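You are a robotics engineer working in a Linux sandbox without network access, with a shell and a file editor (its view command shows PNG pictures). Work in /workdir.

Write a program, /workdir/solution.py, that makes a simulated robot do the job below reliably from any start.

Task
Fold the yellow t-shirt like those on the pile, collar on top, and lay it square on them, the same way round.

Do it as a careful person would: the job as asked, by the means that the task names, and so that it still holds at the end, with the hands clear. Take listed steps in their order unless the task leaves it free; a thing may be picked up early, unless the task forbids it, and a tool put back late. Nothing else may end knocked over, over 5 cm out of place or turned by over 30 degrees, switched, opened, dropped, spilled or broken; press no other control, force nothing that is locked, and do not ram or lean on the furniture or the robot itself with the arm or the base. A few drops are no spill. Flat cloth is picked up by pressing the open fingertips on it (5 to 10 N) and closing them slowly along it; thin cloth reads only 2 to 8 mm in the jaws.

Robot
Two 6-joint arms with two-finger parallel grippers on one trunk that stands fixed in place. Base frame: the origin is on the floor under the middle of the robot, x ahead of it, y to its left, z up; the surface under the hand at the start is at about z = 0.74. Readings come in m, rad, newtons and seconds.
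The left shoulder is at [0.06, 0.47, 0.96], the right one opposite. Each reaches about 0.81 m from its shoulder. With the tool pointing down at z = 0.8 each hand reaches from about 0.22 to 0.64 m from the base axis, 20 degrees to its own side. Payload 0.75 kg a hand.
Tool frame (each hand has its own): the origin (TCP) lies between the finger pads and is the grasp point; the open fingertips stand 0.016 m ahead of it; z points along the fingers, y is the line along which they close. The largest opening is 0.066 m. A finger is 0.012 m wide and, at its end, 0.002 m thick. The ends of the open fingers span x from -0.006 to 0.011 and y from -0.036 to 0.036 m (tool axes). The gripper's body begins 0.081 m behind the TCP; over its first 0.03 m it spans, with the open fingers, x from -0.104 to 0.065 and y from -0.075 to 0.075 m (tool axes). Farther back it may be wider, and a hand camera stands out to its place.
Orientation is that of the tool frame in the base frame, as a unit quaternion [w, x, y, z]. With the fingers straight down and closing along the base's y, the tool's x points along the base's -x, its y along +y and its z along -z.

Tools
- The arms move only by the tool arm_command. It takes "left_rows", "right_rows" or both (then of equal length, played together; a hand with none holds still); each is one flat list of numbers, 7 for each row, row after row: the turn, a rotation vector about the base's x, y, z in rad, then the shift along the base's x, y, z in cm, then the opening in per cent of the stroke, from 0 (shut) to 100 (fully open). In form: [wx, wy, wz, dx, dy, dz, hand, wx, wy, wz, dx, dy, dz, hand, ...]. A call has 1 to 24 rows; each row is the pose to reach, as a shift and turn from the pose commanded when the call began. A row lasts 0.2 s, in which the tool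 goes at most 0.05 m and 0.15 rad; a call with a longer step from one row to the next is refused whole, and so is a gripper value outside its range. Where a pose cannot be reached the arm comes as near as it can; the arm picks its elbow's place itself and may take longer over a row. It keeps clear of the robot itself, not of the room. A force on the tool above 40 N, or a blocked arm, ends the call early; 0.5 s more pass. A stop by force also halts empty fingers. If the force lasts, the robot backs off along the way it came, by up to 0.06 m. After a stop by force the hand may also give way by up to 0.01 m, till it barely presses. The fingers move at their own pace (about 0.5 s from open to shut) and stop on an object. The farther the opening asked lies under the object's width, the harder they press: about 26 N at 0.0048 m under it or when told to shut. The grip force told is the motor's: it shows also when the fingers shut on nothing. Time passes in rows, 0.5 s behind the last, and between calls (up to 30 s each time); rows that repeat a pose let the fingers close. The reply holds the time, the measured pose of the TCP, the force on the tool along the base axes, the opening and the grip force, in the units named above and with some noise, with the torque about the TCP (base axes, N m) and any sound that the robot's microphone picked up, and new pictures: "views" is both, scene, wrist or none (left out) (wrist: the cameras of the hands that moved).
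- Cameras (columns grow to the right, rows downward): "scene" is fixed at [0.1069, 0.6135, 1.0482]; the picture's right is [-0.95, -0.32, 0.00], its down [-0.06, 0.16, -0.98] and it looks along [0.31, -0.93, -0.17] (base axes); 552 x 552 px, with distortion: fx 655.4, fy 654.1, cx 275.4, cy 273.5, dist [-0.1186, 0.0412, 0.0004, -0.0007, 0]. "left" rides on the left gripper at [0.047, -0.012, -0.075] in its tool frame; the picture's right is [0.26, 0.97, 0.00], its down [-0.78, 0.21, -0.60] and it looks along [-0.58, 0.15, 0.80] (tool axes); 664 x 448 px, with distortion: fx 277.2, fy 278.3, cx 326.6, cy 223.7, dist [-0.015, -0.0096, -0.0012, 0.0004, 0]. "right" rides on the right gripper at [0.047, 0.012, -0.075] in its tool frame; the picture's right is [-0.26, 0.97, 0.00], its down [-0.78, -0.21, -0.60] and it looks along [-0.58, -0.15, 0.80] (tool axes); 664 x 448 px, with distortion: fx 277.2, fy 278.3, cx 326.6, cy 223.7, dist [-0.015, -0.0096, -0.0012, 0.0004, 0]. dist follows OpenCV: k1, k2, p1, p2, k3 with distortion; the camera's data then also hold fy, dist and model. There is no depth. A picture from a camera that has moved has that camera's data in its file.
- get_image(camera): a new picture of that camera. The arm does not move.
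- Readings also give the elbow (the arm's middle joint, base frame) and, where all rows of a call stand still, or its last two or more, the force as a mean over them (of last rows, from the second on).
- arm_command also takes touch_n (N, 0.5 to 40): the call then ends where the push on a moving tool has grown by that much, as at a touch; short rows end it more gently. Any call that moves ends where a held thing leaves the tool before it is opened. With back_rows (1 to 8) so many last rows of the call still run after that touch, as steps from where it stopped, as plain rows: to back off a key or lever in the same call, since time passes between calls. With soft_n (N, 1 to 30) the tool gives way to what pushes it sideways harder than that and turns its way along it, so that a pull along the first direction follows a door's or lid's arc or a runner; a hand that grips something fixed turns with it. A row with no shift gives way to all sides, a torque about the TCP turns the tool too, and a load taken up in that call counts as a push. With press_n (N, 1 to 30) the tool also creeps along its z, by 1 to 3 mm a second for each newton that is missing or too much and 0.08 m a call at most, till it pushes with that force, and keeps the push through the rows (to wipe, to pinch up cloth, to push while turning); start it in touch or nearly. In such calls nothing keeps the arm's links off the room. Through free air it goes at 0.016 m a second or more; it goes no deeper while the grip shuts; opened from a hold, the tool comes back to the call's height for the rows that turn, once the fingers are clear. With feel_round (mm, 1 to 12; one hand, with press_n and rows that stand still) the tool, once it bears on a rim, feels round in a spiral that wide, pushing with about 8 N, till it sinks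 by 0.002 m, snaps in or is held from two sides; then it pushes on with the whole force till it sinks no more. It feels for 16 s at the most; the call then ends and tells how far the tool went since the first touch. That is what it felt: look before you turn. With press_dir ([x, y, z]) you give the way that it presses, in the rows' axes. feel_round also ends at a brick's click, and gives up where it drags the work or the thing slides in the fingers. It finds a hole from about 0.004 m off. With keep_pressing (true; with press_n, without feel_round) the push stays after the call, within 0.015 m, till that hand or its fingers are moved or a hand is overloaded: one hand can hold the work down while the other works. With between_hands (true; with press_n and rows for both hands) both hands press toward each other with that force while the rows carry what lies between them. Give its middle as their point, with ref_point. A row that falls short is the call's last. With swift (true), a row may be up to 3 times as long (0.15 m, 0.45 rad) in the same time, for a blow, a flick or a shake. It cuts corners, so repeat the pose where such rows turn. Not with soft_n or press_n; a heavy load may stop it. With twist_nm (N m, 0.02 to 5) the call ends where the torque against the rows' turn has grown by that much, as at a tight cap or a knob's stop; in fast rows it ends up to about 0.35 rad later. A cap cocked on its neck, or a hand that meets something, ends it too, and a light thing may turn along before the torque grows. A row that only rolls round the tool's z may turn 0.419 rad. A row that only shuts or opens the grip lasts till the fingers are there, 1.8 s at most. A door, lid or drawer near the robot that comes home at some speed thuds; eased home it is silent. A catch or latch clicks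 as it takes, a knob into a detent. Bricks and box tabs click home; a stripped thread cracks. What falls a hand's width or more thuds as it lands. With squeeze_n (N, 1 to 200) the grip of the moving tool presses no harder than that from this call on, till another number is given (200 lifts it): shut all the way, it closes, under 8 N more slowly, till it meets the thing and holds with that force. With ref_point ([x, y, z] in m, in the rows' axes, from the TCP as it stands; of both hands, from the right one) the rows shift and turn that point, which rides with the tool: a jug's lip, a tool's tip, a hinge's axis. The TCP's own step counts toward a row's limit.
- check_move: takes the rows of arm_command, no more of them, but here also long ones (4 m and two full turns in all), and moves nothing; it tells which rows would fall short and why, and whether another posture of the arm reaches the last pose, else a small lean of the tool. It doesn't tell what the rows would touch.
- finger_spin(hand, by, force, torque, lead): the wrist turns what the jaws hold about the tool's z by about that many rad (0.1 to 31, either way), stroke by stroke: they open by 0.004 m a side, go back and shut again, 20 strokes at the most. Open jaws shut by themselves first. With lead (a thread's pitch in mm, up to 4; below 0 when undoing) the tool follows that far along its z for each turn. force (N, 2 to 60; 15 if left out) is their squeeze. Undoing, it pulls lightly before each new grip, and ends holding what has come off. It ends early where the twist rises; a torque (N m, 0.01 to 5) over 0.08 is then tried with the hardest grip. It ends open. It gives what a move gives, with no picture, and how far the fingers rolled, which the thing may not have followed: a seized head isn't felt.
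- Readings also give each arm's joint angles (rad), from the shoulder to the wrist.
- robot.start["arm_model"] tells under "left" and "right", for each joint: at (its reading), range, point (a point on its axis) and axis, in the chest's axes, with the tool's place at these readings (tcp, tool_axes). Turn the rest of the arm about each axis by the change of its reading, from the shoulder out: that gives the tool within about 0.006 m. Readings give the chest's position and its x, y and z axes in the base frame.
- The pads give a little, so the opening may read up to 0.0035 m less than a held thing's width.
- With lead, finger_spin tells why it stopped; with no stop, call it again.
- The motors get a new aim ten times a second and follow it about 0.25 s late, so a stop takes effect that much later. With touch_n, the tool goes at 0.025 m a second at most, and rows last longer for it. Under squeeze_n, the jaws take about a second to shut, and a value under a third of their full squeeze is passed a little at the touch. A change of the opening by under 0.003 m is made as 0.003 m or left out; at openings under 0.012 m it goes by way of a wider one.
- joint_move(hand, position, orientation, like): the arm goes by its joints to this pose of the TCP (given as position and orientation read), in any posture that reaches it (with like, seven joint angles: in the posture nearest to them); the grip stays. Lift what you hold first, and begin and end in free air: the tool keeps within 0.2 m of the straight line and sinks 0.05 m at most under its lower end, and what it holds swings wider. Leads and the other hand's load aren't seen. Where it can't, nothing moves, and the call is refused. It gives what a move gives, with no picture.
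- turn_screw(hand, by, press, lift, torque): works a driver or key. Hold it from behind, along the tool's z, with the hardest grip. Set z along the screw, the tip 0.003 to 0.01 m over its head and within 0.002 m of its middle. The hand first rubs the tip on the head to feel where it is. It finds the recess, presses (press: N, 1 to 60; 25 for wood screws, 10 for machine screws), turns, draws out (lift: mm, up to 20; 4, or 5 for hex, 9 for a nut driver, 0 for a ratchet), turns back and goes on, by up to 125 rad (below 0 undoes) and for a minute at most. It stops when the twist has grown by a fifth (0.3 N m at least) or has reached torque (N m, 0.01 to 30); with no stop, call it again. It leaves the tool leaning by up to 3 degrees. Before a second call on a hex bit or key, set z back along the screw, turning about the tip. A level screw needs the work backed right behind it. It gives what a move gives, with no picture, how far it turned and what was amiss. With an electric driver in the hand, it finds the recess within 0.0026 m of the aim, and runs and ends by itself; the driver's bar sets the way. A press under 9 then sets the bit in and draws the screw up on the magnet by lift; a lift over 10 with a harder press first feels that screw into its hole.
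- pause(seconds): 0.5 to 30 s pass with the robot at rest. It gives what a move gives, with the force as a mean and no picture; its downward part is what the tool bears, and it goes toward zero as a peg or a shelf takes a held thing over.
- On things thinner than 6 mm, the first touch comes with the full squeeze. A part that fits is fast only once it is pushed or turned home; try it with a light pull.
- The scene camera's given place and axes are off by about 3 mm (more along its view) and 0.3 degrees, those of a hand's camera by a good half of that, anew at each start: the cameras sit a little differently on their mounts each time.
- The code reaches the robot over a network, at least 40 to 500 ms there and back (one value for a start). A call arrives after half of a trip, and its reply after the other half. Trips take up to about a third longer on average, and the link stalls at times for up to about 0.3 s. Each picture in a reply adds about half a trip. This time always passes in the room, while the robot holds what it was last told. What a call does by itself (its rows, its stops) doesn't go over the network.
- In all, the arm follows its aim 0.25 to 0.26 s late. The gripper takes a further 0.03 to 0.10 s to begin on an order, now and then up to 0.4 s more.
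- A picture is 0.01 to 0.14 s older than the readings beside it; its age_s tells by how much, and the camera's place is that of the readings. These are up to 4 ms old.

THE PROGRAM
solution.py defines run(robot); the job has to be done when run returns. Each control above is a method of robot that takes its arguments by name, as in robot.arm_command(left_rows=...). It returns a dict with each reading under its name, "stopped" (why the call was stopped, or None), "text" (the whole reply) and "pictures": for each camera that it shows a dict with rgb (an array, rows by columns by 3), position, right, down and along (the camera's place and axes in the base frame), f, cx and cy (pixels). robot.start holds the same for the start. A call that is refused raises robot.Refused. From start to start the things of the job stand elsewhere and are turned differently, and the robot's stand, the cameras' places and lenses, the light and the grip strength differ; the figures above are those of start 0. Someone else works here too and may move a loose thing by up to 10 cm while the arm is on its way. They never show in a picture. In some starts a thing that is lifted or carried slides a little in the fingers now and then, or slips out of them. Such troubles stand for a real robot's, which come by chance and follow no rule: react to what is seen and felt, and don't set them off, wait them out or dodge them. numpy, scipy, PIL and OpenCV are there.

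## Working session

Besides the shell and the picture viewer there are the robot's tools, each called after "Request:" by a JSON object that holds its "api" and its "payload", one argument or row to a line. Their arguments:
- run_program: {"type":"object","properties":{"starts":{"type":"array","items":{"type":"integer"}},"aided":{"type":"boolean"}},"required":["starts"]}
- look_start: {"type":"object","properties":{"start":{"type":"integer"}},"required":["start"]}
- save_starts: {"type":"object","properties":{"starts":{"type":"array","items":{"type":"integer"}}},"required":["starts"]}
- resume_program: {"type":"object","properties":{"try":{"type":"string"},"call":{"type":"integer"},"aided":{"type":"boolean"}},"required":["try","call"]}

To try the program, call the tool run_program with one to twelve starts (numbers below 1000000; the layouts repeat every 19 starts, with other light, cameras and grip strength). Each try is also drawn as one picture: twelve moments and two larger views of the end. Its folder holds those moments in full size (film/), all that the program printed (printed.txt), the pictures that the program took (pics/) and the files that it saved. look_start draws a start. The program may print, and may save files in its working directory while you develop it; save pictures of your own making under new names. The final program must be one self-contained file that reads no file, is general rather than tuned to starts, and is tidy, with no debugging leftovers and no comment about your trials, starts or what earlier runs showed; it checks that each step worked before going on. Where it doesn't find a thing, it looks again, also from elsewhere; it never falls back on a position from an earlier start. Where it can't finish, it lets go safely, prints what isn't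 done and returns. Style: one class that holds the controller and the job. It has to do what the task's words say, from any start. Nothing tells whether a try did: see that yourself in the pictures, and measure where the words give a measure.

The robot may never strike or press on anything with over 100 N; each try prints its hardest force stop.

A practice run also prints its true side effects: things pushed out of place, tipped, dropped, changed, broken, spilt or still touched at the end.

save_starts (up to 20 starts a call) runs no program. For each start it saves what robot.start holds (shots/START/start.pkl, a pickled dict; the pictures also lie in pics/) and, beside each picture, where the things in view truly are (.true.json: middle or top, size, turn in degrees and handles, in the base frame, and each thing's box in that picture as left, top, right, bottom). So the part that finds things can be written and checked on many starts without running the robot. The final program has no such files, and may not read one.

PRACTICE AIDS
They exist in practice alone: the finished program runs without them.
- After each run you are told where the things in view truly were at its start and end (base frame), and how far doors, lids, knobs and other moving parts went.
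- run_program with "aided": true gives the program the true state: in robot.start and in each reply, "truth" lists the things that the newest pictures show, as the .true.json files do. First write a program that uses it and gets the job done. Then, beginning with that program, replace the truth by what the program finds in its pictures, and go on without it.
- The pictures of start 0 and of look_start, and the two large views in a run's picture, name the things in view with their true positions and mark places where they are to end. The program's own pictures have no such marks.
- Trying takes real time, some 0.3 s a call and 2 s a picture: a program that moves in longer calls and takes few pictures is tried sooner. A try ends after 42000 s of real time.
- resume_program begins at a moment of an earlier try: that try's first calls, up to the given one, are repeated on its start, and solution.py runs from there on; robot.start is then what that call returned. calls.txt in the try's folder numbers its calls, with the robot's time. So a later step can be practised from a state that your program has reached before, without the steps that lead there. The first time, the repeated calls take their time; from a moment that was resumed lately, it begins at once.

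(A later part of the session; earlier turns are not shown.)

```bash
cd /workdir && ls dev runs && wc -l dev/core.py && cat dev/core.py
```

```text
dev:
base.py
cal.pkl
cal.py
cal2.py
cal3.pkl
cal3.py
cal4.pkl
cal4.py
cmp.py
core.py
e1.py
e2.py
e3.py
e4.py
e5.py
e6.py
e7.py
e8.py
fingers.py
kin.py
lib.py
m_left.png
m_right.png
m_scene.png
mock.py
mont.py
o.png
o1.py
s.png
s1.png
seg1.py
sheet.py
t1.py
t2.py
t3.py
viewsearch.py
vs2.py

runs:
002_start7
003_start1
003_start15
003_start6
003_start8
004_start1
004_start12
004_start14
004_start4
004_start5
004_start6
004_start7
004_start9
005_start0
005_start1
005_start12
005_start13
005_start14
005_start15
005_start16
005_start4
005_start5
005_start6
005_start7
005_start9
006_start1
006_start12
006_start14
006_start4
006_start5
006_start6
006_start7
006_start9
007_start1
007_start12
007_start14
007_start15
007_start16
007_start4
007_start5
007_start6
007_start7
007_start9
008_start9
009_start7
010_start0
010_start10
010_start13
010_start17
010_start2
010_start3
010_start5
010_start8
706 dev/core.py
"""Folds the T-shirt that lies face down on the table and lays it on the pile of folded ones.

The hand cameras are first calibrated on the outline of the flat shirt. Both hands then fold in
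the two sides and fold the hem up to the collar. The right hand lifts the packet by its fold,
turns it round and draws it onto the pile, so that it comes to lie collar up.
"""
from types import SimpleNamespace

import cv2
import numpy as np

HANDS = ("left", "right")
SIDE = {"left": 1, "right": -1}
OTHER = {"left": "right", "right": "left"}
UP = np.array([0.0, 0.0, 1.0])


def turn(vector):
    """Rotation matrix of a rotation vector."""
    return cv2.Rodrigues(np.asarray(vector, float))[0]


def turn_between(start, end):
    """Rotation vector that takes one orientation to another."""
    return cv2.Rodrigues(end @ start.T)[0].ravel()


def heading(degrees):
    """Unit vector in the table's plane."""
    return np.array([np.cos(np.radians(degrees)), np.sin(np.radians(degrees))])


def bearing(vector):
    return np.degrees(np.arctan2(vector[1], vector[0]))


def tilt(lean, toward):
    """Rotation that leans downward fingers by so many degrees toward a bearing."""
    x, y = heading(toward)
    return turn(np.radians(lean) * np.array([y, -x, 0.0]))


def down(yaw):
    """Fingers straight down; at yaw 0 they close along y, at 90 along x."""
    return turn(np.radians(yaw) * UP) @ np.diag([-1.0, 1.0, -1.0])


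def to_table(frame, points):
    """From a frame (x, y, bearing), with u along and v to the left, to the base frame."""
    c, s = heading(frame[2])
    return np.asarray(points, float) @ np.array([[c, s], [-s, c]]) + frame[:2]


def to_frame(frame, points):
    c, s = heading(frame[2])
    return (np.asarray(points, float) - frame[:2]) @ np.array([[c, -s], [s, c]])


class Trouble(Exception):
    """The job can't go on."""


class ShirtFolder:
    # The robot, in m.
    WRIST = 0.2             # from the wrist to the TCP
    REACH = 0.58            # from the shoulder to the wrist, with the elbow still bent
    TIP = 0.016             # from the TCP to the fingertips
    STROKE = 0.066
    FINGER = np.array([[x, y, z] for z, xs, ys in ((0.018, (-0.006, 0.013), (-0.003, 0.004)),
                                                   (-0.04, (-0.016, 0.024), (-0.002, 0.032)),
                                                   (-0.07, (-0.020, 0.028), (-0.002, 0.038)))
                       for x in xs for y in ys])
    # Poses from which the open fingers hide little: x, y, z, yaw, lean and its bearing.
    VIEWS = {"table": {"left": (0.259, 0.238, 1.2, -10, 41, -131), "right": (0.267, -0.3, 1.151, 11, 45, 130)},
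             "near": {"left": (0.27, 0.2, 0.87, -40, 0, 0), "right": (0.27, -0.22, 0.87, 40, 0, 0)},
             "pile": {"left": (0.3, 0.22, 1.22, -118, 26, 10), "right": (0.36, -0.357, 1.23, -69, 52, 98)}}
    # The map of the table: its corner and cell size in m, and its cells along x and y.
    MAP_CORNER, CELL, MAP_SHAPE = np.array([0.1, -0.75]), 0.001, (750, 1200)
    # Half a T-shirt of length 1, as a first guess: hem, armpit, cuff, cuff, shoulder, neck, nape.
    T_SHIRT = np.array([[0.0, 0.37], [0.6, 0.37], [0.56, 0.47], [0.77, 0.56], [0.88, 0.4], [1.0, 0.12], [0.97, 0.05]])
    HEM, ARMPIT, CUFF_LOW, CUFF_HIGH, SHOULDER, NECK, NAPE = range(7)
    WORK_PLACE = np.array([0.248, -0.005, 0.0])
    P = dict(bulge=0.003, cuff_bite=0.032, cuff_top=0.75, cuff_end=0.03, cuff_over=0.0, cuff_sweep=0.025,
             corner_bite=0.03, corner_in=0.014, corner_top=0.9, corner_end=0.016, corner_over=0.0, corner_sweep=0.015, corner_lean=10, corner_open=40,
             hem_bite=0.033, hem_in=0.028, hem_top=0.8, hem_end=0.045, hem_over=0.0, hem_back=0.05,
             fold_bite=0.038, lay_lean=25, lay_high=0.165, lay_end=0.025, lay_in=0.015, lay_sweep=0.015)

    def __init__(self, robot):
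        self.robot = robot
        self.reading = dict(robot.start)
        self.table = 0.74
        self.arms = {hand: self.read_model(hand) for hand in HANDS}
        self.errors = {hand: np.zeros(12) for hand in HANDS}
        self.sent, self.aim = {}, {}
        for hand in HANDS:
            self.resync(hand)
            self.aim[hand] = (*self.sent[hand], 100.0)
        self.shape = self.frame = self.pile = self.cloth = None

    # ------------------------------------------------------------------ kinematics

    def read_model(self, hand):
        model = self.reading["arm_model"][hand]
        chest, axes = np.array(self.reading["chest position"]), np.array(self.reading["chest axes"])
        used = np.linalg.norm(model["axis"], axis=1) > 0.5
        spin = np.array(model["axis"])[used] @ axes
        return SimpleNamespace(used=used, at=np.array(model["at"])[used], range=np.array(model["range"])[used],
                               points=np.array(model["point"])[used] @ axes + chest,
                               axes=spin / np.linalg.norm(spin, axis=1, keepdims=True),
                               tcp=np.array(model["tcp"]) @ axes + chest,
                               tool=axes.T @ np.array(model["tool_axes"]).T)

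    def joints(self, hand):
        return np.array(self.reading[hand + "_joint angles"])[self.arms[hand].used]

    def forward(self, hand, joints):
        """The TCP, the tool's axes and the Jacobian at these joint angles."""
        arm = self.arms[hand]
        rotation, shift, points, axes = np.eye(3), np.zeros(3), [], []
        for point, axis, angle in zip(arm.points, arm.axes, joints - arm.at):
            points.append(rotation @ point + shift)
            axes.append(rotation @ axis)
            step = turn(axis * angle)
            shift = shift + rotation @ (point - step @ point)
            rotation = rotation @ step
        tcp = rotation @ arm.tcp + shift
        return tcp, rotation @ arm.tool, np.hstack([np.cross(axes, tcp - points), self.WRIST * np.array(axes)]).T

    def inverse(self, hand, position, rotation, joints):
        """The joint angles for a pose, from nearby ones."""
        for _ in range(8):
            tcp, tool, jacobian = self.forward(hand, joints)
            miss = np.r_[position - tcp, self.WRIST * turn_between(tool, rotation)]
            if np.linalg.norm(miss) < 0.001:
                break
            step = np.linalg.solve(jacobian.T @ jacobian + 4e-4 * np.eye(6), jacobian.T @ miss)
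            joints = np.clip(joints + step, *self.arms[hand].range.T)
        return joints

    def tool_error(self, hand, joints, errors):
        """How the tool is shifted and turned by errors of the joints and of the arm's place."""
        tcp, tool, _ = self.forward(hand, joints)
        true_tcp, true_tool, _ = self.forward(hand, joints + errors[:6])
        return true_tcp - tcp + errors[6:9], true_tool @ tool.T

    def read_pose(self, hand):
        w, *vector = self.reading[hand + "_orientation"]
        size = np.linalg.norm(vector)
        return np.array(self.reading[hand + "_position"]), turn(np.array(vector) * 2 * np.arctan2(size, w) / size)

    def true_pose(self, hand):
        position, rotation = self.read_pose(hand)
        shift, twist = self.tool_error(hand, self.joints(hand), self.errors[hand])
        return position + shift, twist @ rotation

    def reaches(self, hand, place, height, rotation):
        wrist = self.above(place, height, rotation) - self.WRIST * rotation[:, 2]
        return np.linalg.norm(wrist - self.arms[hand].points[1]) < self.REACH

    def pose(self, hand, place, height, rotation, opening):
        """A waypoint for the fingertips, the tool leaned away from the shoulder as far as the reach needs."""
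        outward = bearing(place - self.arms[hand].points[1][:2])
        for lean in range(60):
            leaned = tilt(lean, outward) @ rotation
            if self.reaches(hand, place, height, leaned):
                return self.above(place, height, leaned), leaned, opening
        raise Trouble(f"the {hand} hand can't reach {np.round(place, 2)}")

    def level(self, hand, place, yaw):
        """An orientation that reaches a place on the table with both fingertips at one height."""
        for lean in sorted(range(-45, 46), key=abs):
            if self.reaches(hand, place, 0.02, tilt(lean, yaw) @ down(yaw)):
                return tilt(lean, yaw) @ down(yaw)
        raise Trouble(f"the {hand} hand can't reach the cloth at {np.round(place, 2)}")

    def above(self, place, height, rotation):
        """The TCP's position when the fingertips stand so high over a place on the table."""
        return np.r_[place, self.table + height] - self.TIP * rotation[:, 2]

    # ------------------------------------------------------------------ motion

    def resync(self, hand):
        self.sent[hand] = self.read_pose(hand)

    def move(self, paths, step=0.045, rows=1, hold=0, **options):
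        """Takes the hands together through waypoints (position, orientation, opening; None keeps it)."""
        ways = {hand: [] for hand in paths}
        for waypoints in zip(*paths.values()):
            starts = [self.aim[hand] for hand in paths]
            ends = [[old if new is None else new for old, new in zip(*pair)] for pair in zip(starts, waypoints)]
            count = max(rows, *(int(np.ceil(max(np.linalg.norm(end[0] - start[0]) / step,
                                                np.linalg.norm(turn_between(start[1], end[1])) / 0.135)))
                                for start, end in zip(starts, ends)))
            for hand, start, end in zip(paths, starts, ends):
                for part in np.linspace(0, 1, count + 1)[1:]:
                    ways[hand].append((start[0] + part * (end[0] - start[0]),
                                       turn(part * turn_between(start[1], end[1])) @ start[1],
                                       start[2] + part * (end[2] - start[2])))
                self.aim[hand] = tuple(end)
        ways = {hand: self.commands(hand, way + way[-1:] * hold) for hand, way in ways.items()}
        while all(ways.values()):
            batch = {hand: way[:24] for hand, way in ways.items()}
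            ways = {hand: way[24:] for hand, way in ways.items()}
            self.send(batch, {k: v for k, v in options.items() if k != "views" or not all(ways.values())})

    def commands(self, hand, way):
        """The poses to command so that the tool truly takes this way, in steps the arm accepts."""
        joints, (last_position, last_rotation), result = self.joints(hand), self.sent[hand], []
        for position, rotation, opening in way:
            joints = self.inverse(hand, position, rotation, joints)
            shift, twist = self.tool_error(hand, joints, -self.errors[hand])
            change, swing = position + shift - last_position, turn_between(last_rotation, twist @ rotation)
            last_position = last_position + change * min(1, 0.049 / max(np.linalg.norm(change), 1e-9))
            last_rotation = turn(swing * min(1, 0.148 / max(np.linalg.norm(swing), 1e-9))) @ last_rotation
            result.append((last_position, last_rotation, opening))
        return result

    def send(self, batch, options):
        rows = {hand + "_rows": [float(number) for position, rotation, opening in way for number in
                                 (*turn_between(self.sent[hand][1], rotation), *(100 * (position - self.sent[hand][0])),
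                                  np.clip(opening, 0, 100))]
                for hand, way in batch.items()}
        reply = self.robot.arm_command(**rows, **options)
        self.reading.update(reply)
        for hand, way in batch.items():
            self.sent[hand] = way[-1][:2]
            if reply["stopped"] or f"{hand} hand out of reach" in reply["text"]:
                self.resync(hand)
                self.aim[hand] = (*self.true_pose(hand), way[-1][2])
            elif "press_n" in options:
                sunk = (self.read_pose(hand)[0][2] - 0.005 - self.sent[hand][0][2]) * UP
                self.sent[hand] = (self.sent[hand][0] + sunk, self.sent[hand][1])
                self.aim[hand] = (self.aim[hand][0] + sunk, *self.aim[hand][1:])
        if reply["stopped"]:
            raise Trouble(f"a move was cut short: {reply['stopped']}")

    def settle(self, paths, **options):
        """Like move, but first takes up what the soft joints have left the tools short of."""
        for hand in paths:
            self.resync(hand)
        self.move(paths, **options)

    def view_pose(self, name, hand, offset=(0, 0)):
        x, y, z, yaw, lean, toward = self.VIEWS[name][hand]
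        return np.array([x + offset[0], y + offset[1], z]), tilt(lean, toward) @ down(yaw), 100

    # ------------------------------------------------------------------ seeing

    def take(self, hand):
        """The hand's newest picture, with where it shows yellow and where the fingers leave it free."""
        picture = self.reading["pictures"][hand]
        lens = np.array([[picture["f"], 0, picture["cx"]], [0, picture["fy"], picture["cy"]], [0, 0, 1]])
        rgb = cv2.undistort(picture["rgb"], lens, np.array(picture["dist"], float)).astype(np.float32)
        _, green, blue = cv2.split(cv2.GaussianBlur(rgb, (0, 0), 0.8))
        view = SimpleNamespace(hand=hand, joints=self.joints(hand), lens=lens, grey=green,
                               position=np.array(picture["position"]),
                               axes=np.array([picture[axis] for axis in ("right", "down", "along")]),
                               yellow=np.clip((green - blue) / (green + blue + 10) / 0.44, 0, 1) * (green > 40))
        view.tcp, view.tool = self.read_pose(hand)
        view.free = np.zeros(green.shape, np.uint8)
        view.free[6:-6, 6:-6] = 1
        for side in (1, -1):
            finger = (self.FINGER + [0, self.reading[hand + "_grip_width"] / 2, 0]) * [1, side, 1]
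            seen = (finger @ view.tool.T + view.tcp - view.position) @ view.axes.T
            pixels = seen[:, :2] / np.maximum(seen[:, 2:], 0.003) * lens.diagonal()[:2] + lens[:2, 2]
            cv2.fillConvexPoly(view.free, cv2.convexHull(pixels.astype(np.int32)), 0)
< truncated lines 362-568 >
...piece in map(self.filled, self.patches(cloth & ~shirt)) if 0.02 < piece.sum() * self.CELL ** 2 < 0.1]
        if not pieces:
            return None
        top = cv2.erode(pieces[0].astype(np.uint8), np.ones((41, 41), np.uint8)) > 0
        heights = np.arange(0.01, 0.12, 0.004)
        likeness = [np.corrcoef([self.from_above(view, view.yellow, height)[top] for view in views])[0, 1] for height in heights]
        height = heights[int(np.nanargmax(likeness))]
        cloth, seen = self.cloth_map([overhead], height - 0.008)
        outline = max(self.patches(cloth & ~shirt), key=lambda o: (self.filled(o) & top).sum())
        area = self.filled(outline)
        middle, size, angle = cv2.minAreaRect(outline.astype(np.float32) * 1000)
        frame = np.r_[np.array(middle) / 1000, angle + (90 if size[1] > size[0] else 0)]
        cells = np.argwhere(area) * self.CELL + self.MAP_CORNER
        points = to_frame(frame, cells)
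        ends = np.array([self.span(points, 1, v) for v in (-0.055, 0, 0.055)])
        notch = (ends[[0, 2]].mean(0) - ends[1]) * [-1, 1]
        if notch[0] > notch[1]:
            frame[2] += 180
        frame[2] = (frame[2] + 180) % 360 - 180
        points = to_frame(frame, cells)
        stations = np.linspace(-0.07, 0.06, 6)
        sides = np.array([self.span(points, 0, u) for u in stations])
        slope, offset = np.polyfit(stations, sides.mean(1), 1)
        ends = np.percentile(points[:, 0], [0.5, 99.8])
        whole = seen[cv2.dilate(area.astype(np.uint8), np.ones((15, 15), np.uint8)) > 0].all()
        return SimpleNamespace(frame=np.r_[to_table(frame, [ends.mean(), offset]), frame[2] + np.degrees(np.arctan(slope))],
                               length=ends[1] - ends[0], width=np.median(sides[:, 1] - sides[:, 0]), height=height,
                               area=area, whole=whole, notch=notch, likeness=np.nanmax(likeness))

    # ------------------------------------------------------------------ handling cloth

    def press(self, paths, force, rows, hold=0):
        self.move(paths, rows=rows, hold=hold, press_n=force, press_dir=[0, 0, -1])

    def pinch(self, grips, thickness):
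        """Pinches up the cloth's edge: one finger rests on the cloth and the other slides in from the table."""
        def over(grip, height):
            middle = grip.anchor + grip.outward * grip.opening / 200 * self.STROKE
            return self.above(middle, height, grip.rotation), grip.rotation, grip.opening

        self.move({hand: [over(grip, 0.06)] for hand, grip in grips.items()}, hold=1, views="wrist")
        if not all(self.still_there(self.take(hand), thickness / 2) for hand in grips):
            print("moved")
        for _ in range(3):
            self.settle({hand: [over(grip, thickness + 0.01)] for hand, grip in grips.items()}, step=0.03)
            self.press({hand: [(None, None, None)] for hand in grips}, 7, rows=6)
            self.press({hand: [(self.aim[hand][0] - np.r_[grip.outward * grip.opening / 200 * self.STROKE, 0], None, 0)]
                        for hand, grip in grips.items()}, 7, rows=7, hold=1)
            self.note("pinch", [self.reading[hand + "_grip_width"] for hand in grips])
            grips = {hand: grip for hand, grip in grips.items() if not self.holds(hand)}
            if not grips:
                return True
            for grip in grips.values():
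                grip.anchor = grip.anchor + grip.deeper
            self.move({hand: [(self.aim[hand][0] + 0.02 * UP, None, grip.opening), over(grip, 0.045)]
                       for hand, grip in grips.items()}, rows=2)
        return False

    def note(self, *what):
        pass

    def holds(self, hand):
        return self.reading[hand + "_grip_width"] > 0.0008

    def arc(self, hand, start, end, top, last, turned, count):
        """Waypoints that carry a pinched edge over in a bow; turned gives the orientation along it."""
        return [self.pose(hand, start + part * (end - start), 0.002 + top * np.sin(np.pi * part) + last * part, turned(part), 0)
                for part in np.linspace(0, 1, count + 1)[1:]]

    def let_go(self, ways):
        """Opens the hands and takes them along steps (shift in the shirt's frame, rise, opening) from where they are."""
        paths = {}
        for hand, way in ways.items():
            position, rotation, _ = self.aim[hand]
            tips = position + self.TIP * rotation[:, 2]
            paths[hand] = [self.pose(hand, to_table(np.r_[tips[:2], self.frame[2]], (u, v)), tips[2] - self.table + rise, rotation, opening)
                           for u, v, rise, opening in way]
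        self.move(paths, step=0.03)

    # ------------------------------------------------------------------ the job

    def find_shirt_and_pile(self):
        views = [self.take(hand) for hand in HANDS] + self.look("near")
        pile_views, table_views = self.look("pile"), self.look("table")
        frame, shape, cover = self.rough_frame(table_views)
        share = self.calibrate(views + pile_views + table_views, frame, shape)
        self.cloth = self.filled(to_table(self.frame, self.outline(self.shape)))
        self.pile = self.find_pile(pile_views)
        self.note("cal", [cover, share, self.table, *self.frame], "pile", [*self.pile.frame, self.pile.length, self.pile.width, self.pile.height])
        self.pile.width, self.pile.length = 0.189, 0.229

    def slide_to_work_place(self):
        """Draws the flat shirt to where both hands reach its corners clear of the robot's body."""
        length = self.shape[self.NECK, 0]
        spots = {hand: np.array([0.8 * length, SIDE[hand] * 0.78 * self.shape[self.HEM, 1]]) for hand in HANDS}
        starts = {hand: to_table(self.frame, spot) for hand, spot in spots.items()}
        ends = {hand: to_table(self.WORK_PLACE, spot) for hand, spot in spots.items()}
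        turned = {hand: self.pose(hand, ends[hand], 0.02, down(0), 0)[1] for hand in HANDS}
        self.move({hand: [self.pose(hand, starts[hand], 0.07, turned[hand], 0)] for hand in HANDS})
        self.settle({hand: [self.pose(hand, starts[hand], 0.012, turned[hand], 0)] for hand in HANDS}, step=0.03)
        self.press({hand: [(None, None, None)] for hand in HANDS}, 4, rows=4)
        self.press({hand: [(self.aim[hand][0] + np.r_[1.1 * (ends[hand] - starts[hand]), 0], None, None)] for hand in HANDS},
                   4, rows=5, hold=1)
        self.let_go({hand: [(0, 0, 0.03, 0), (-0.03, 0.03 * SIDE[hand], 0.09, 50)] for hand in HANDS})
        self.frame, share = self.fit_frame(self.survey(), self.WORK_PLACE)
        self.note("slid", [*self.frame, share])

    def fold_side(self, near, lines):
        """The near hand takes the cuff and the far hand the hem's corner, and they fold that side in.

        lines: how far from the middle the fold is to lie at the hem and at the sleeve."""
        far, side, angle, P = OTHER[near], SIDE[near], self.frame[2], self.P
        low, high = self.shape[[self.CUFF_LOW, self.CUFF_HIGH]] * [1, side]
        slant = bearing(high - low)
        outward = heading(slant + 90 * side)
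        cuff = (low + high) / 2 - P["cuff_bite"] * outward
        corner = np.array([P["corner_bite"], side * (self.shape[self.HEM, 1] - P["corner_in"])])
        cuff_at, corner_at = to_table(self.frame, [cuff, corner])
        corner_turn = self.level(far, corner_at, angle + 87 * side)
        grips = {near: SimpleNamespace(anchor=cuff_at, outward=heading(angle + slant + 90 * side), opening=60,
                                       rotation=self.level(near, cuff_at, angle + slant),
                                       deeper=-0.008 * heading(angle + slant + 90 * side)),
                 far: SimpleNamespace(anchor=corner_at, outward=-heading(angle), opening=58, rotation=corner_turn,
                                      deeper=0.007 * heading(angle - 60 * side))}
        self.move({near: [self.pose(near, cuff_at, 0.14, down(angle + slant), 60)],
                   far: [self.pose(far, to_table(self.frame, (0.045, 0)), 0.14, down(angle + 70 * side), 58)]})
        if not self.pinch(grips, 0.003):
            raise Trouble("no grip")
        corner_flap, cuff_flap = np.abs([corner[1], cuff[1]]) - lines - P["bulge"]
        cuff_to = to_table(self.frame, cuff - [0, side * (2 * cuff_flap + P["cuff_over"])])
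        corner_to = to_table(self.frame, corner - [0, side * (2 * corner_flap + P["corner_over"])])
        self.move({near: self.arc(near, cuff_at, cuff_to, P["cuff_top"] * cuff_flap, P["cuff_end"],
                                  lambda part: down(angle + slant * (1 - 2 * part)), 6),
                   far: self.arc(far, corner_at, corner_to, P["corner_top"] * corner_flap, P["corner_end"],
                                 lambda part: tilt(P["corner_lean"] * part, angle + 90 * side) @ corner_turn, 6)}, step=0.028)
        self.settle({hand: [(None, None, None)] for hand in HANDS})
        self.note("down", [self.reading[hand + "_grip_width"] for hand in (near, far)])
        a, b, o = P["cuff_sweep"] * side, P["corner_sweep"] * side, P["corner_open"]
        self.let_go({near: [(0, 0, 0.002, 35), (-0.002, -0.004 * side, 0.004, 45), (-0.012, -a, 0.01, 45),
                            (-0.02, -a, 0.04, 45), (-0.06, 0.035 * side, 0.1, 60)],
                     far: [(0, 0, 0.002, 25), (0, -0.2 * b, 0.004, o), (0, -b, 0.012, o),
                           (0, -1.5 * b, 0.04, o), (0.02, -0.08 * side, 0.1, 60)]})

    def fold_sides(self):
        half, P = self.pile.width / 2, self.P
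        self.fold_side("right", np.array([half, half]))
        self.frame, share = self.fit_frame(self.survey(), self.frame, SIDE["left"])
        points = self.cloth_points()
        creases = np.array([-self.span(points, 0, u)[0] for u in (0.04, 0.17, 0.32)])
        self.note("side1", [*self.frame, share], "crease", creases)
        self.fold_side("left", half + np.clip((half - creases[[0, 2]]) / 2, -0.008, 0.008))
        self.survey()
        before = self.frame
        points = self.cloth_points()
        self.note("crease", [self.span(points, 0, u)[1] for u in (0.04, 0.17, 0.32)])
        length, widths = self.fit_band()
        self.note("side2", [*self.frame, length], "widths", widths)

    def fold_hem(self):
        """Both hands take the hem near the strip's corners and carry it to the collar."""
        P, angle, points, length = self.P, self.frame[2], self.cloth_points(), self.shape[self.NECK, 0]
        right, left = self.span(points, 0, 0.03)
        spread = max((left - right) / 2 - P["hem_in"], 0.055)
        grips, spots = {}, {}
        for hand in HANDS:
            v = (left + right) / 2 + SIDE[hand] * spread
            spots[hand] = np.array([self.span(points, 1, v)[0] + P["hem_bite"], v])
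            grips[hand] = SimpleNamespace(anchor=to_table(self.frame, spots[hand]), outward=-heading(angle), opening=66,
                                          rotation=tilt(22, angle - 90 * SIDE[hand]) @ down(angle + 90 * SIDE[hand]),
                                          deeper=0.008 * heading(angle))
        self.move({hand: [self.pose(hand, to_table(self.frame, spots[hand] + [0.02, 0.07 * SIDE[hand]]), 0.15, grip.rotation, 66)]
                   for hand, grip in grips.items()})
        if not self.pinch(grips, 0.01):
            raise Trouble("no grip")
        back = np.array([P["hem_back"], 0])
        paths = {}
        for hand, grip in grips.items():
            start = to_table(self.frame, spots[hand] - back)
            end = to_table(self.frame, np.array([length - 0.01 + P["hem_over"], SIDE[hand] * spread]) - back)
            top = P["hem_top"] * np.linalg.norm(end - start) / 2
            paths[hand] = [self.pose(hand, grip.anchor, 0.04, grip.rotation, 0), self.pose(hand, start, 0.05, grip.rotation, 0)]
            paths[hand] += self.arc(hand, start, end, top, P["hem_end"], lambda part: grip.rotation, 8)
        self.move(paths, step=0.032)
        self.settle({hand: [(None, None, None)] for hand in HANDS})
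        self.note("down", [self.reading[hand + "_grip_width"] for hand in HANDS])
        self.let_go({hand: [(0, 0, 0.002, 40), (0, 0.004 * s, 0.008, 50), (-0.01, 0.02 * s, 0.035, 50), (-0.08, 0.1 * s, 0.1, 60)]
                     for hand, s in SIDE.items()})
        self.survey(0.013)
        length, widths = self.fit_band()
        self.note("packet", [*self.frame, length], "widths", widths)
        return length

    def lay_on_pile(self, length):
        hand, P, angle = "right", self.P, self.frame[2]
        views = self.look("pile")
        pile = self.find_pile(views)
        self.note("pile", [*pile.frame, pile.length, pile.width, pile.height])
        anchor = to_table(self.frame, (P["fold_bite"], 0))
        grip = SimpleNamespace(anchor=anchor, outward=-heading(angle), opening=88, rotation=self.level(hand, anchor, angle + 90),
                               deeper=0.008 * heading(angle))
        self.move({hand: [self.pose(hand, anchor - [0.03, 0.08], 0.22, down(angle + 45), 88)]})
        if not self.pinch({hand: grip}, 0.03):
            raise Trouble("no grip")
        top, way = pile.height, pile.frame[2]
        along = lambda u: to_table(pile.frame, (u, 0))
        turned = lambda lean: tilt(lean, way) @ down(way - 90)
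        lifted = to_table(self.frame, (P["fold_bite"] + 0.07, -0.04))
        beyond, end = pile.length / 2 + 0.1, -(length + 0.018) / 2 + P["lay_in"]
        self.move({hand: [self.pose(hand, to_table(self.frame, (P["fold_bite"] + 0.015, 0)), 0.11, down(angle + 90), 0),
                          self.pose(hand, lifted, 0.27, down(angle + 90), 0),
                          self.pose(hand, (lifted + along(beyond)) / 2, top + 0.26, down((angle + way) / 2), 0),
                          self.pose(hand, along(beyond), top + 0.25, turned(P["lay_lean"]), 0)]}, step=0.04, hold=1)
        self.note("carried", [self.reading[hand + "_grip_width"]])
        self.move({hand: [self.pose(hand, along(beyond - 0.03), top + P["lay_high"], turned(P["lay_lean"]), 0),
                          self.pose(hand, along(beyond - 0.13), top + P["lay_high"] - 0.03, turned(P["lay_lean"]), 0)]}, step=0.03)
        self.note("lay1")
        self.move({hand: [self.pose(hand, along(end + 0.04), top + P["lay_end"] + 0.02, turned(P["lay_lean"] / 3), 0),
                          self.pose(hand, along(end), top + P["lay_end"], turned(0), 0)]}, step=0.025)
        self.settle({hand: [(None, None, None)]})
        self.note("lay2", [self.reading[hand + "_grip_width"]])
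        self.frame, a = pile.frame, P["lay_sweep"]
        self.let_go({hand: [(0, 0, 0.001, 35), (-0.3 * a, 0, 0.002, 45), (-a, 0, 0.008, 45), (-a, 0, 0.04, 45), (0.03, 0, 0.14, 100)]})
        self.look("pile")
        self.note("end")

    def run(self):
        self.find_shirt_and_pile()
        self.slide_to_work_place()
        self.fold_sides()
        self.lay_on_pile(self.fold_hem())


def run(robot):
    ShirtFolder(robot).run()
```

```bash
cd /workdir && cat dev/base.py && cat dev/t1.py dev/t3.py dev/cmp.py dev/mock.py
```

```text
import numpy as np, cv2, pickle, time
from scipy.spatial.transform import Rotation as Rot
DOWN=np.diag([-1.,1,-1])
def ori(yaw=0,lean=0,leandir=0):
    a=np.radians(leandir); ax=np.array([np.sin(a),-np.cos(a),0])
    return Rot.from_rotvec(ax*np.radians(lean)).as_matrix()@Rot.from_euler('z',yaw,degrees=True).as_matrix()@DOWN
def qmat(q): return Rot.from_quat([q[1],q[2],q[3],q[0]]).as_matrix()
def rv(R): return Rot.from_matrix(R).as_rotvec()
class Bot:
    def __init__(s,robot):
        s.r=robot; s.last=robot.start; s.cmd={}; s.grip={}; s.n=0; s.log=[]; s.t0=time.time(); s.f=open('trace.txt','w')
        for h in ('left','right'):
            s.cmd[h]=s.pose(h); s.grip[h]=100 if s.last[h+'_grip_width']>0.02 else 0
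    def pose(s,h): return np.array(s.last[h+'_position']),qmat(s.last[h+'_orientation'])
    def note(s,tag,rep,hs=('left','right')):
        s.last={**s.last,**rep}
        s.log.append((tag,{k:v for k,v in rep.items()},{h:s.cmd[h] for h in s.cmd}))
        t=f"[{tag}] t={rep.get('time')} real={time.time()-s.t0:.0f} stop={rep.get('stopped')}"
        for h in hs:
            p,R=s.pose(h)
            t+=f"\n    {h[0]} p={p.round(4)} cmd-p={((s.cmd[h][0]-p)*1000).round(1)} dR={np.degrees(rv(s.cmd[h][1]@R.T)).round(1)} F={s.last[h+'_contact_force']} w={s.last[h+'_grip_width']} g={s.last[h+'_grip_force']}"
        s.f.write(t+'\n'); s.f.flush()
    def save(s): pickle.dump(s.log,open('log.pkl','wb'))
    def go(s,tag='',v=0.04,w=0.13,minrows=1,hold=0,views=None,**kw):
        paths={h:kw.pop(h) for h in ('left','right') if h in kw}
        paths={h:(p if isinstance(p,list) else [p]) for h,p in paths.items()}
        K=len(next(iter(paths.values())))
        cur={h:(*s.cmd[h],s.grip[h]) for h in paths}; seq={h:[] for h in paths}
        for k in range(K):
            tgt={}; n=minrows
            for h in paths:
                p,R,g=paths[h][k]
                tgt[h]=(cur[h][0] if p is None else np.array(p,float),cur[h][1] if R is None else R,cur[h][2] if g is None else g)
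                n=max(n,int(np.ceil(np.linalg.norm(tgt[h][0]-cur[h][0])/v)),int(np.ceil(np.linalg.norm(rv(tgt[h][1]@cur[h][1].T))/w)))
            for h in paths:
                a,b=cur[h],tgt[h]; d=rv(b[1]@a[1].T)
                for i in range(1,n+1):
                    u=i/n; seq[h].append((a[0]+u*(b[0]-a[0]),Rot.from_rotvec(u*d).as_matrix()@a[1],a[2]+u*(b[2]-a[2])))
                cur[h]=b
        for h in seq: seq[h]+= [seq[h][-1]]*hold
        N=len(next(iter(seq.values())))
        for i in range(0,N,24):
            args={}
            for h in seq:
                p0,R0=s.cmd[h]; rows=[]
                for p,R,g in seq[h][i:i+24]: rows+=[*rv(R@R0.T),*((p-p0)*100),min(100,max(0,g))]
                args[h+'_rows']=[float(x) for x in rows]
            if views and i+24>=N: args['views']=views
            rep=s.r.arm_command(**args,**kw)
            for h in seq:
                p,R,g=seq[h][i:i+24][-1]; s.cmd[h]=(p,R); s.grip[h]=g
            s.note(tag,rep,list(seq))
            odd=[l for l in rep['text'].split('\n') if not l.startswith(('left_','right_','chest','time','left joints','right joints'))]
            if odd: s.f.write('    TEXT: '+str(odd)+'\n'); print(tag,str(odd)[:150])
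            if rep.get('stopped') or 'out of reach' in rep['text']:
                for h in seq: s.cmd[h]=s.pose(h)
                break
        return rep
    def pic(s,*cams):
        for c in cams:
            rep=s.r.get_image(camera=c); s.log.append(('pic_'+c,rep,dict(s.cmd)))
KEYS={0: (0.107, 0.614), 1: (0.326, 0.615), 2: (-0.348, 0.745), 3: (-0.11, -0.5), 4: (0.443, 0.549), 5: (0.638, 0.561), 6: (0.454, 0.603), 7: (0.632, 0.513), 8: (-0.036, 0.477), 9: (0.522, 0.59), 10: (-0.146, 0.452), 11: (-0.134, -0.488), 12: (0.57, 0.553), 13: (0.16, 0.6), 14: (0.444, 0.567), 15: (0.404, 0.638), 16: (0.534, 0.583), 17: (-0.15, -0.505), 18: (-0.066, 0.49)}

def which(robot):
    p=robot.get_image(camera='scene')['pictures']['scene']['position'][:2] if 'scene' not in robot.start.get('pictures',{}) else robot.start['pictures']['scene']['position'][:2]
    return min(KEYS,key=lambda k:np.linalg.norm(np.array(KEYS[k])-p))
SH={'left':np.array([.06,.47,.96]),'right':np.array([.06,-.47,.96])}
SG={'left':1,'right':-1}
Y0=-.0223
def reach(h,p,yaw,minlean=0,rmax=.575):
    d=np.array(p)-SH[h]; az=np.degrees(np.arctan2(d[1],d[0]))
    for lean in np.arange(minlean,60,1.):
        R=ori(yaw,lean,az)
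        if np.linalg.norm(d-.2*R[:,2])<rmax: break
    return R
def view(h):
    s=SG[h]; return ((.30,.16*s,1.12),ori(-50*s,-8,-50*s),100)
def pinch(b,spec,press=7,rows=8):
    """spec: hand -> (shift xy while closing)"""
    b.go('press',**{h:(None,None,None) for h in spec},minrows=7,press_n=press,press_dir=[0,0,-1])
    b.go('pinch',**{h:(b.cmd[h][0]+np.r_[spec[h],0],None,0) for h in spec},minrows=rows,hold=2,press_n=press,press_dir=[0,0,-1],views='both')
    for h in spec:
        p=b.cmd[h][0].copy(); p[2]=b.pose(h)[0][2]-.006; b.cmd[h]=(p,b.cmd[h][1])
PILES={0: (0.365, -0.436, 1.0), 1: (0.428, -0.442, 25.0), 2: (0.326, -0.366, 5.0), 3: (0.39, -0.423, -9.0), 4: (0.354, -0.459, 3.0), 5: (0.359, -0.391, -11.0), 6: (0.411, -0.396, 3.0), 7: (0.338, -0.36, 0.0), 8: (0.345, -0.434, -23.0), 9: (0.42, -0.429, 12.0), 10: (0.378, -0.439, 23.0), 11: (0.36, -0.429, -6.0), 12: (0.408, -0.432, -3.0), 13: (0.34, -0.441, 24.0), 14: (0.382, -0.425, 17.0), 15: (0.374, -0.437, -2.0), 16: (0.402, -0.404, -3.0), 17: (0.417, -0.408, -6.0), 18: (0.396, -0.398, -1.0)}

def rot(v): return Rot.from_rotvec(v).as_matrix()
def dirn(yaw): a=np.radians(yaw); return np.array([-np.sin(a),np.cos(a)])
def vpose(x,g=100): return (np.array(x[:3]),rot([x[4],x[5],0])@ori(x[3]),g)
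VIEW={('left','shirt'):[.259,.238,1.2,-9.8,-.541,.471],('left','strip'):[.325,.048,1.067,7.7,-.399,.536],('left','packet'):[.302,-.049,1.096,67,-.889,.169],
('right','shirt'):[.267,-.3,1.151,11.2,.604,.499],('right','strip'):[.375,-.094,1.029,6.2,.309,.502],('right','packet'):[.302,.007,1.088,-67.6,.9,.168]}
def level(h,p,yaw,lean0=0,rmax=.58):
    """lean about the closing axis, the least that reaches"""
    d=np.array(p)-SH[h]
    for k in range(0,60):
        for lean in (lean0+k,lean0-k):
            R=ori(yaw,lean,yaw)
            if np.linalg.norm(d-.2*R[:,2])<rmax: return R
    raise ValueError('unreachable')
def within(h,p,R0,rmax=.58):
    dd=np.array(p)-SH[h]; az=np.degrees(np.arctan2(dd[1],dd[0]))
    for lean in range(70):
        R=ori(0,lean,az)@DOWN@R0
        if np.linalg.norm(dd-.2*R[:,2])<rmax: return R
    raise ValueError('unreachable')
def arcp(p0,p1,top,end,n=6,z0=.760):
    return [np.r_[p0+(p1-p0)*u,z0+top*np.sin(np.pi*u)+end*u] for u in np.linspace(0,1,n+1)[1:]]
def grab2(b,tag,G,zs=.771,zh=.81,press=7):
    """G: hand -> (anchor xy: where the resting finger stands, unit vector to the other finger, R, opening %)"""
    mid={h:g[0]+g[1]*g[3]*.00033 for h,g in G.items()}
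    b.go(tag+'over',**{h:[(np.r_[mid[h],zh],g[2],g[3]),(np.r_[mid[h],zs],None,None)] for h,g in G.items()})
    b.go(tag+'press',**{h:(None,None,None) for h in G},minrows=6,press_n=press,press_dir=[0,0,-1])
    b.go(tag+'pinch',**{h:(np.r_[g[0],b.cmd[h][0][2]],None,0) for h,g in G.items()},minrows=7,hold=1,press_n=press,press_dir=[0,0,-1],views='wrist')
    for h in G:
        p=b.cmd[h][0].copy(); p[2]=b.pose(h)[0][2]-.005; b.cmd[h]=(p,b.cmd[h][1])
VIEW['right','pile']=[.36,-.357,1.23,-68.9,.899,.134]
def grab3(b,tag,G,deeper,**kw):
    for k in range(3):
        grab2(b,tag,G,**kw)
        w={h:b.last[h+'_grip_width'] for h in G}; b.w=getattr(b,'w','')+f" {tag}:"+'/'.join(f"{x*1000:.1f}" for x in w.values())
        G={h:(g[0]+deeper[h],*g[1:]) for h,g in G.items() if w[h]<.0008}
        if not G: return
        b.go('redo',**{h:(b.cmd[h][0]+[0,0,.03],None,g[3]) for h,g in G.items()},minrows=3)
def look(b,tag,h='left',what='strip'):
    f='right' if h=='left' else 'left'
    b.go(tag,**{h:vpose(VIEW[h,what]),f:((.33,.25*SG[f],1.05),ori(-30*SG[f]),100)},v=.048,w=.145,hold=1,views='both')
def slide(b,tag,P,d,zs=.772):
    b.go(tag,**{h:[(np.r_[p,.83],R,0),(np.r_[p,zs],None,0)] for h,p in P.items() for R in [within(h,np.r_[p+np.maximum(d,0),.76],ori(0))]})
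    b.go(tag,**{h:(None,None,None) for h in P},minrows=4,press_n=4,press_dir=[0,0,-1])
    b.go(tag,**{h:(b.cmd[h][0]+np.r_[d,0],None,None) for h in P},minrows=5,hold=1,press_n=4,press_dir=[0,0,-1])
    for h in P:
        p=b.cmd[h][0].copy(); p[2]=b.pose(h)[0][2]-.005; b.cmd[h]=(p,b.cmd[h][1])
    b.go(tag,**{h:[(b.cmd[h][0]+[0,0,.03],None,None),(b.cmd[h][0]+[-.03,.03*SG[h],.09],None,50)] for h in P})
def proj(cam,P):
    P=np.asarray(P,float); d=P-np.asarray(cam['position'])
    X=d@np.asarray(cam['right']);Y=d@np.asarray(cam['down']);Z=d@np.asarray(cam['along'])
    Zs=np.where(Z>1e-3,Z,np.nan); x=X/Zs;y=Y/Zs;r2=x*x+y*y; k1,k2,p1,p2,k3=cam['dist']; f=1+k1*r2+k2*r2*r2+k3*r2**3
    xd=x*f+2*p1*x*y+p2*(r2+2*x*x); yd=y*f+p1*(r2+2*y*y)+2*p2*x*y; bad=~(r2<2.6)
    return np.stack([np.where(bad,-1e4,cam['f']*xd+cam['cx']),np.where(bad,-1e4,cam['fy']*yd+cam['cy'])],-1)
def cloth_xy(cam,z):
    X,Y=np.meshgrid(np.arange(.18,.75,.002),np.arange(-.2,.2,.002),indexing='ij')
    uv=proj(cam,np.stack([X,Y,np.full_like(X,z)],-1)).astype(np.float32)
    f=cv2.remap(cv2.GaussianBlur(cam['rgb'],(0,0),1),uv[...,0],uv[...,1],cv2.INTER_LINEAR).astype(float)
    m=((f[...,1]-f[...,2])/(f[...,1]+f[...,2]+10)>.2)&(f[...,1]>45); m=cv2.morphologyEx(m.astype(np.uint8),cv2.MORPH_OPEN,np.ones((3,3)))>0
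    return X[m],Y[m]
def near_end(b,z,dz=0):
    cam=b.r.get_image(camera='scene')['pictures']['scene']; X,Y=cloth_xy(cam,z); x0=np.percentile(X,.3); k=(X>x0+.01)&(X<x0+.04)
    return x0,(np.percentile(Y[k],99)+np.percentile(Y[k],1))/2,np.percentile(Y[k],99)-np.percentile(Y[k],1)
import sys,pickle,glob,time; sys.path.insert(0,'dev')
from core import *
np.set_printoptions(suppress=True,linewidth=200)
class R: pass
def load(run):
    L=pickle.load(open(run+'/log.pkl','rb')); r=R(); r.start=L[0][1]; f=ShirtFolder(r); V={}
    for tag,rep,cmd in L:
        f.reading.update(rep)
        for h in HANDS:
            if h in (rep.get('pictures') or {}): V[tag,h]=f.take(h)
    return f,V
if __name__=='__main__':
    f,V=load('runs/010_start5'); L=pickle.load(open('runs/010_start5/log.pkl','rb')); ims=[]
    for h in HANDS:
        v=V['cuff',h]; im=np.dstack([v.grey]*3).astype(np.uint8).copy(); im=cv2.convertScaleAbs(im,alpha=2)
        cv2.drawContours(im,cv2.findContours(v.free,cv2.RETR_LIST,1)[0],-1,(0,0,255),1); ims.append(im)
    L=pickle.load(open('runs/008_start9/log.pkl','rb')); rep=[x[1] for x in L if x[0]=='tpinch'][0]; f.reading.update(rep); v=f.take('right')
    im=cv2.convertScaleAbs(np.dstack([v.grey]*3),alpha=2); cv2.drawContours(im,cv2.findContours(v.free,cv2.RETR_LIST,1)[0],-1,(0,0,255),1); ims.append(im)
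    cv2.imwrite('dev/s.png',np.hstack(ims))
from t1 import *
exec(open('dev/base.py').read().split('PILES=')[1].split('\n')[0].join(['PILES=','']))
def job(run):
    f,V=load(run); k=int(run.split('start')[1])
    fr,sh,cov=f.rough_frame([V['shirt',h] for h in HANDS]); ok=f.calibrate([V[t,h] for t in('start','shirt','low') for h in HANDS]+[V['piler','right'],V['packetl','left']],fr,sh)
    f.cloth=f.filled(to_table(f.frame,f.outline(f.shape))); t=time.process_time(); p=f.find_pile([V['packetl','left'],V['piler','right']])
    return f"{k} {((p.frame-PILES[k])*[1e3,1e3,1]).round(1)} L {p.length:.3f} W {p.width:.3f} H {p.height:.3f} {p.whole} {p.notch.round(3)} {p.likeness:.2f} t {time.process_time()-t:.1f}"
from multiprocessing import Pool
cv2.setNumThreads(1); print('\n'.join(Pool(2).map(job,sorted(glob.glob('runs/010_*')))))
import sys,cv2,numpy as np,pickle,glob,re
sys.path.insert(0,'dev')
from lib import *
# usage: cmp.py runglob H spec...   spec = tag:cam[:o]  (rows = runs, columns = specs)
runs=sorted(glob.glob('runs/'+sys.argv[1]),key=lambda s:(s[:8],int(re.findall(r'start(\d+)',s)[0])));H=int(sys.argv[2]); rows=[]
specs=[a for a in sys.argv[3:] if not a.startswith('/')]; per=int(([a[1:] for a in sys.argv[3:] if a.startswith('/')] or [1])[0])
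for r in runs:
    L=pickle.load(open(r+'/log.pkl','rb')); row=[]
    for sp in specs:
        a=sp.split(':'); c=[x[1]['pictures'][cam] for x in L if x[0]==a[0] for cam in ([a[1]] if a[1]!='hi' else [max(('left','right'),key=lambda h:-abs(x[1][h+'_position'][1]))]) if cam in (x[1].get('pictures') or {})]
        mode=a[2] if len(a)>2 else ''
        W=int(H*(1 if a[1]=='scene' and mode=='' else 1.0 if mode=='o' else 1.6 if mode=='O' else 1.2 if mode=='c' else 1.48))
        if not c: im=np.zeros((H,W,3),np.uint8)
        else:
            c=c[-1]
            if mode=='o': im=ortho(c,z=.748,res=.56/H,xr=(.15,.71),yr=(-.33,.23))
            elif mode=='O': im=ortho(c,z=.748,res=.56/H,xr=(.15,.71),yr=(-.66,.236))
            elif mode=='c': im=c['rgb'][300::-1,507:147:-1,::-1]
            else: im=c['rgb'][:,:,::-1] if a[1]=='scene' else c['rgb'][::-1,::-1,::-1]
            im=cv2.resize(np.ascontiguousarray(im),(W,H),interpolation=cv2.INTER_AREA)
        cv2.putText(im,r.split('start')[1]+' '+sp,(4,14),0,0.45,(255,255,255),1); row.append(im)
    rows.append(np.hstack(row))
while len(rows)%per: rows.append(np.zeros_like(rows[0]))
cv2.imwrite('dev/s.png',np.vstack([np.hstack(rows[i:i+per]) for i in range(0,len(rows),per)]))
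import sys,pickle,numpy as np,os
sys.path.insert(0,'/workdir/dev')
from kin import ik,fk,Rot
class Mock:
    class Refused(Exception): pass
    def __init__(s,k,verbose=False):
        s.start=pickle.load(open(f'/workdir/shots/{k}/start.pkl','rb')); s.t=0; s.v=verbose
        s.st={h:[np.array(s.start[h+'_position']),Rot.from_quat(np.roll(s.start[h+'_orientation'],-1)).as_matrix(),np.array(s.start[h+'_joint angles'])] for h in ('left','right')}; s.n=0
    def arm_command(s,views=None,press_n=None,**kw):
        s.n+=1
        for h in ('left','right'):
            rows=kw.get(h+'_rows')
            if rows is None: continue
            rows=np.array(rows).reshape(-1,7); assert len(rows)<=24; p0,R0,q=s.st[h]; pp,RR=p0,R0; n=len(rows)
            for i,r in enumerate(rows):
                p=p0+r[3:6]/100; R=Rot.from_rotvec(r[:3]).as_matrix()@R0
                sw=3 if kw.get("swift") else 1; assert np.linalg.norm(p-pp)<=.0501*sw and Rot.from_matrix(R@RR.T).magnitude()<=.1501*sw
                pp,RR=p,R; q1,e=ik(h,p,R,q)
                if e>1e-3 or abs(q1-q).max()>.45: print('  call',s.n,h,'row',i,'err %.3f'%e,'jump %.2f'%abs(q1-q).max(),p.round(3),q1.round(2))
                q=q1
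            if press_n: p=p.copy(); p[2]=min(p[2],.758)
            s.st[h]=[p,R,q]
        s.t+=n*.2+.5
        out=dict(s.start); out['time']=s.t; out['text']='time'
        for h in s.st:
            out[h+'_position']=s.st[h][0].tolist(); out[h+'_orientation']=np.roll(Rot.from_matrix(s.st[h][1]).as_quat(),1).tolist(); out[h+'_joint angles']=s.st[h][2].tolist()
        return out
    def get_image(s,camera): return s.start
if __name__=='__main__':
    src=open('/workdir/solution.py').read(); os.makedirs('/tmp/mock',exist_ok=True); os.chdir('/tmp/mock')
    for k in sys.argv[1:]:
        ns={}; exec(src,ns); m=Mock(int(k)); ns['run'](m); print('start',k,'time %.1f'%m.t)
```

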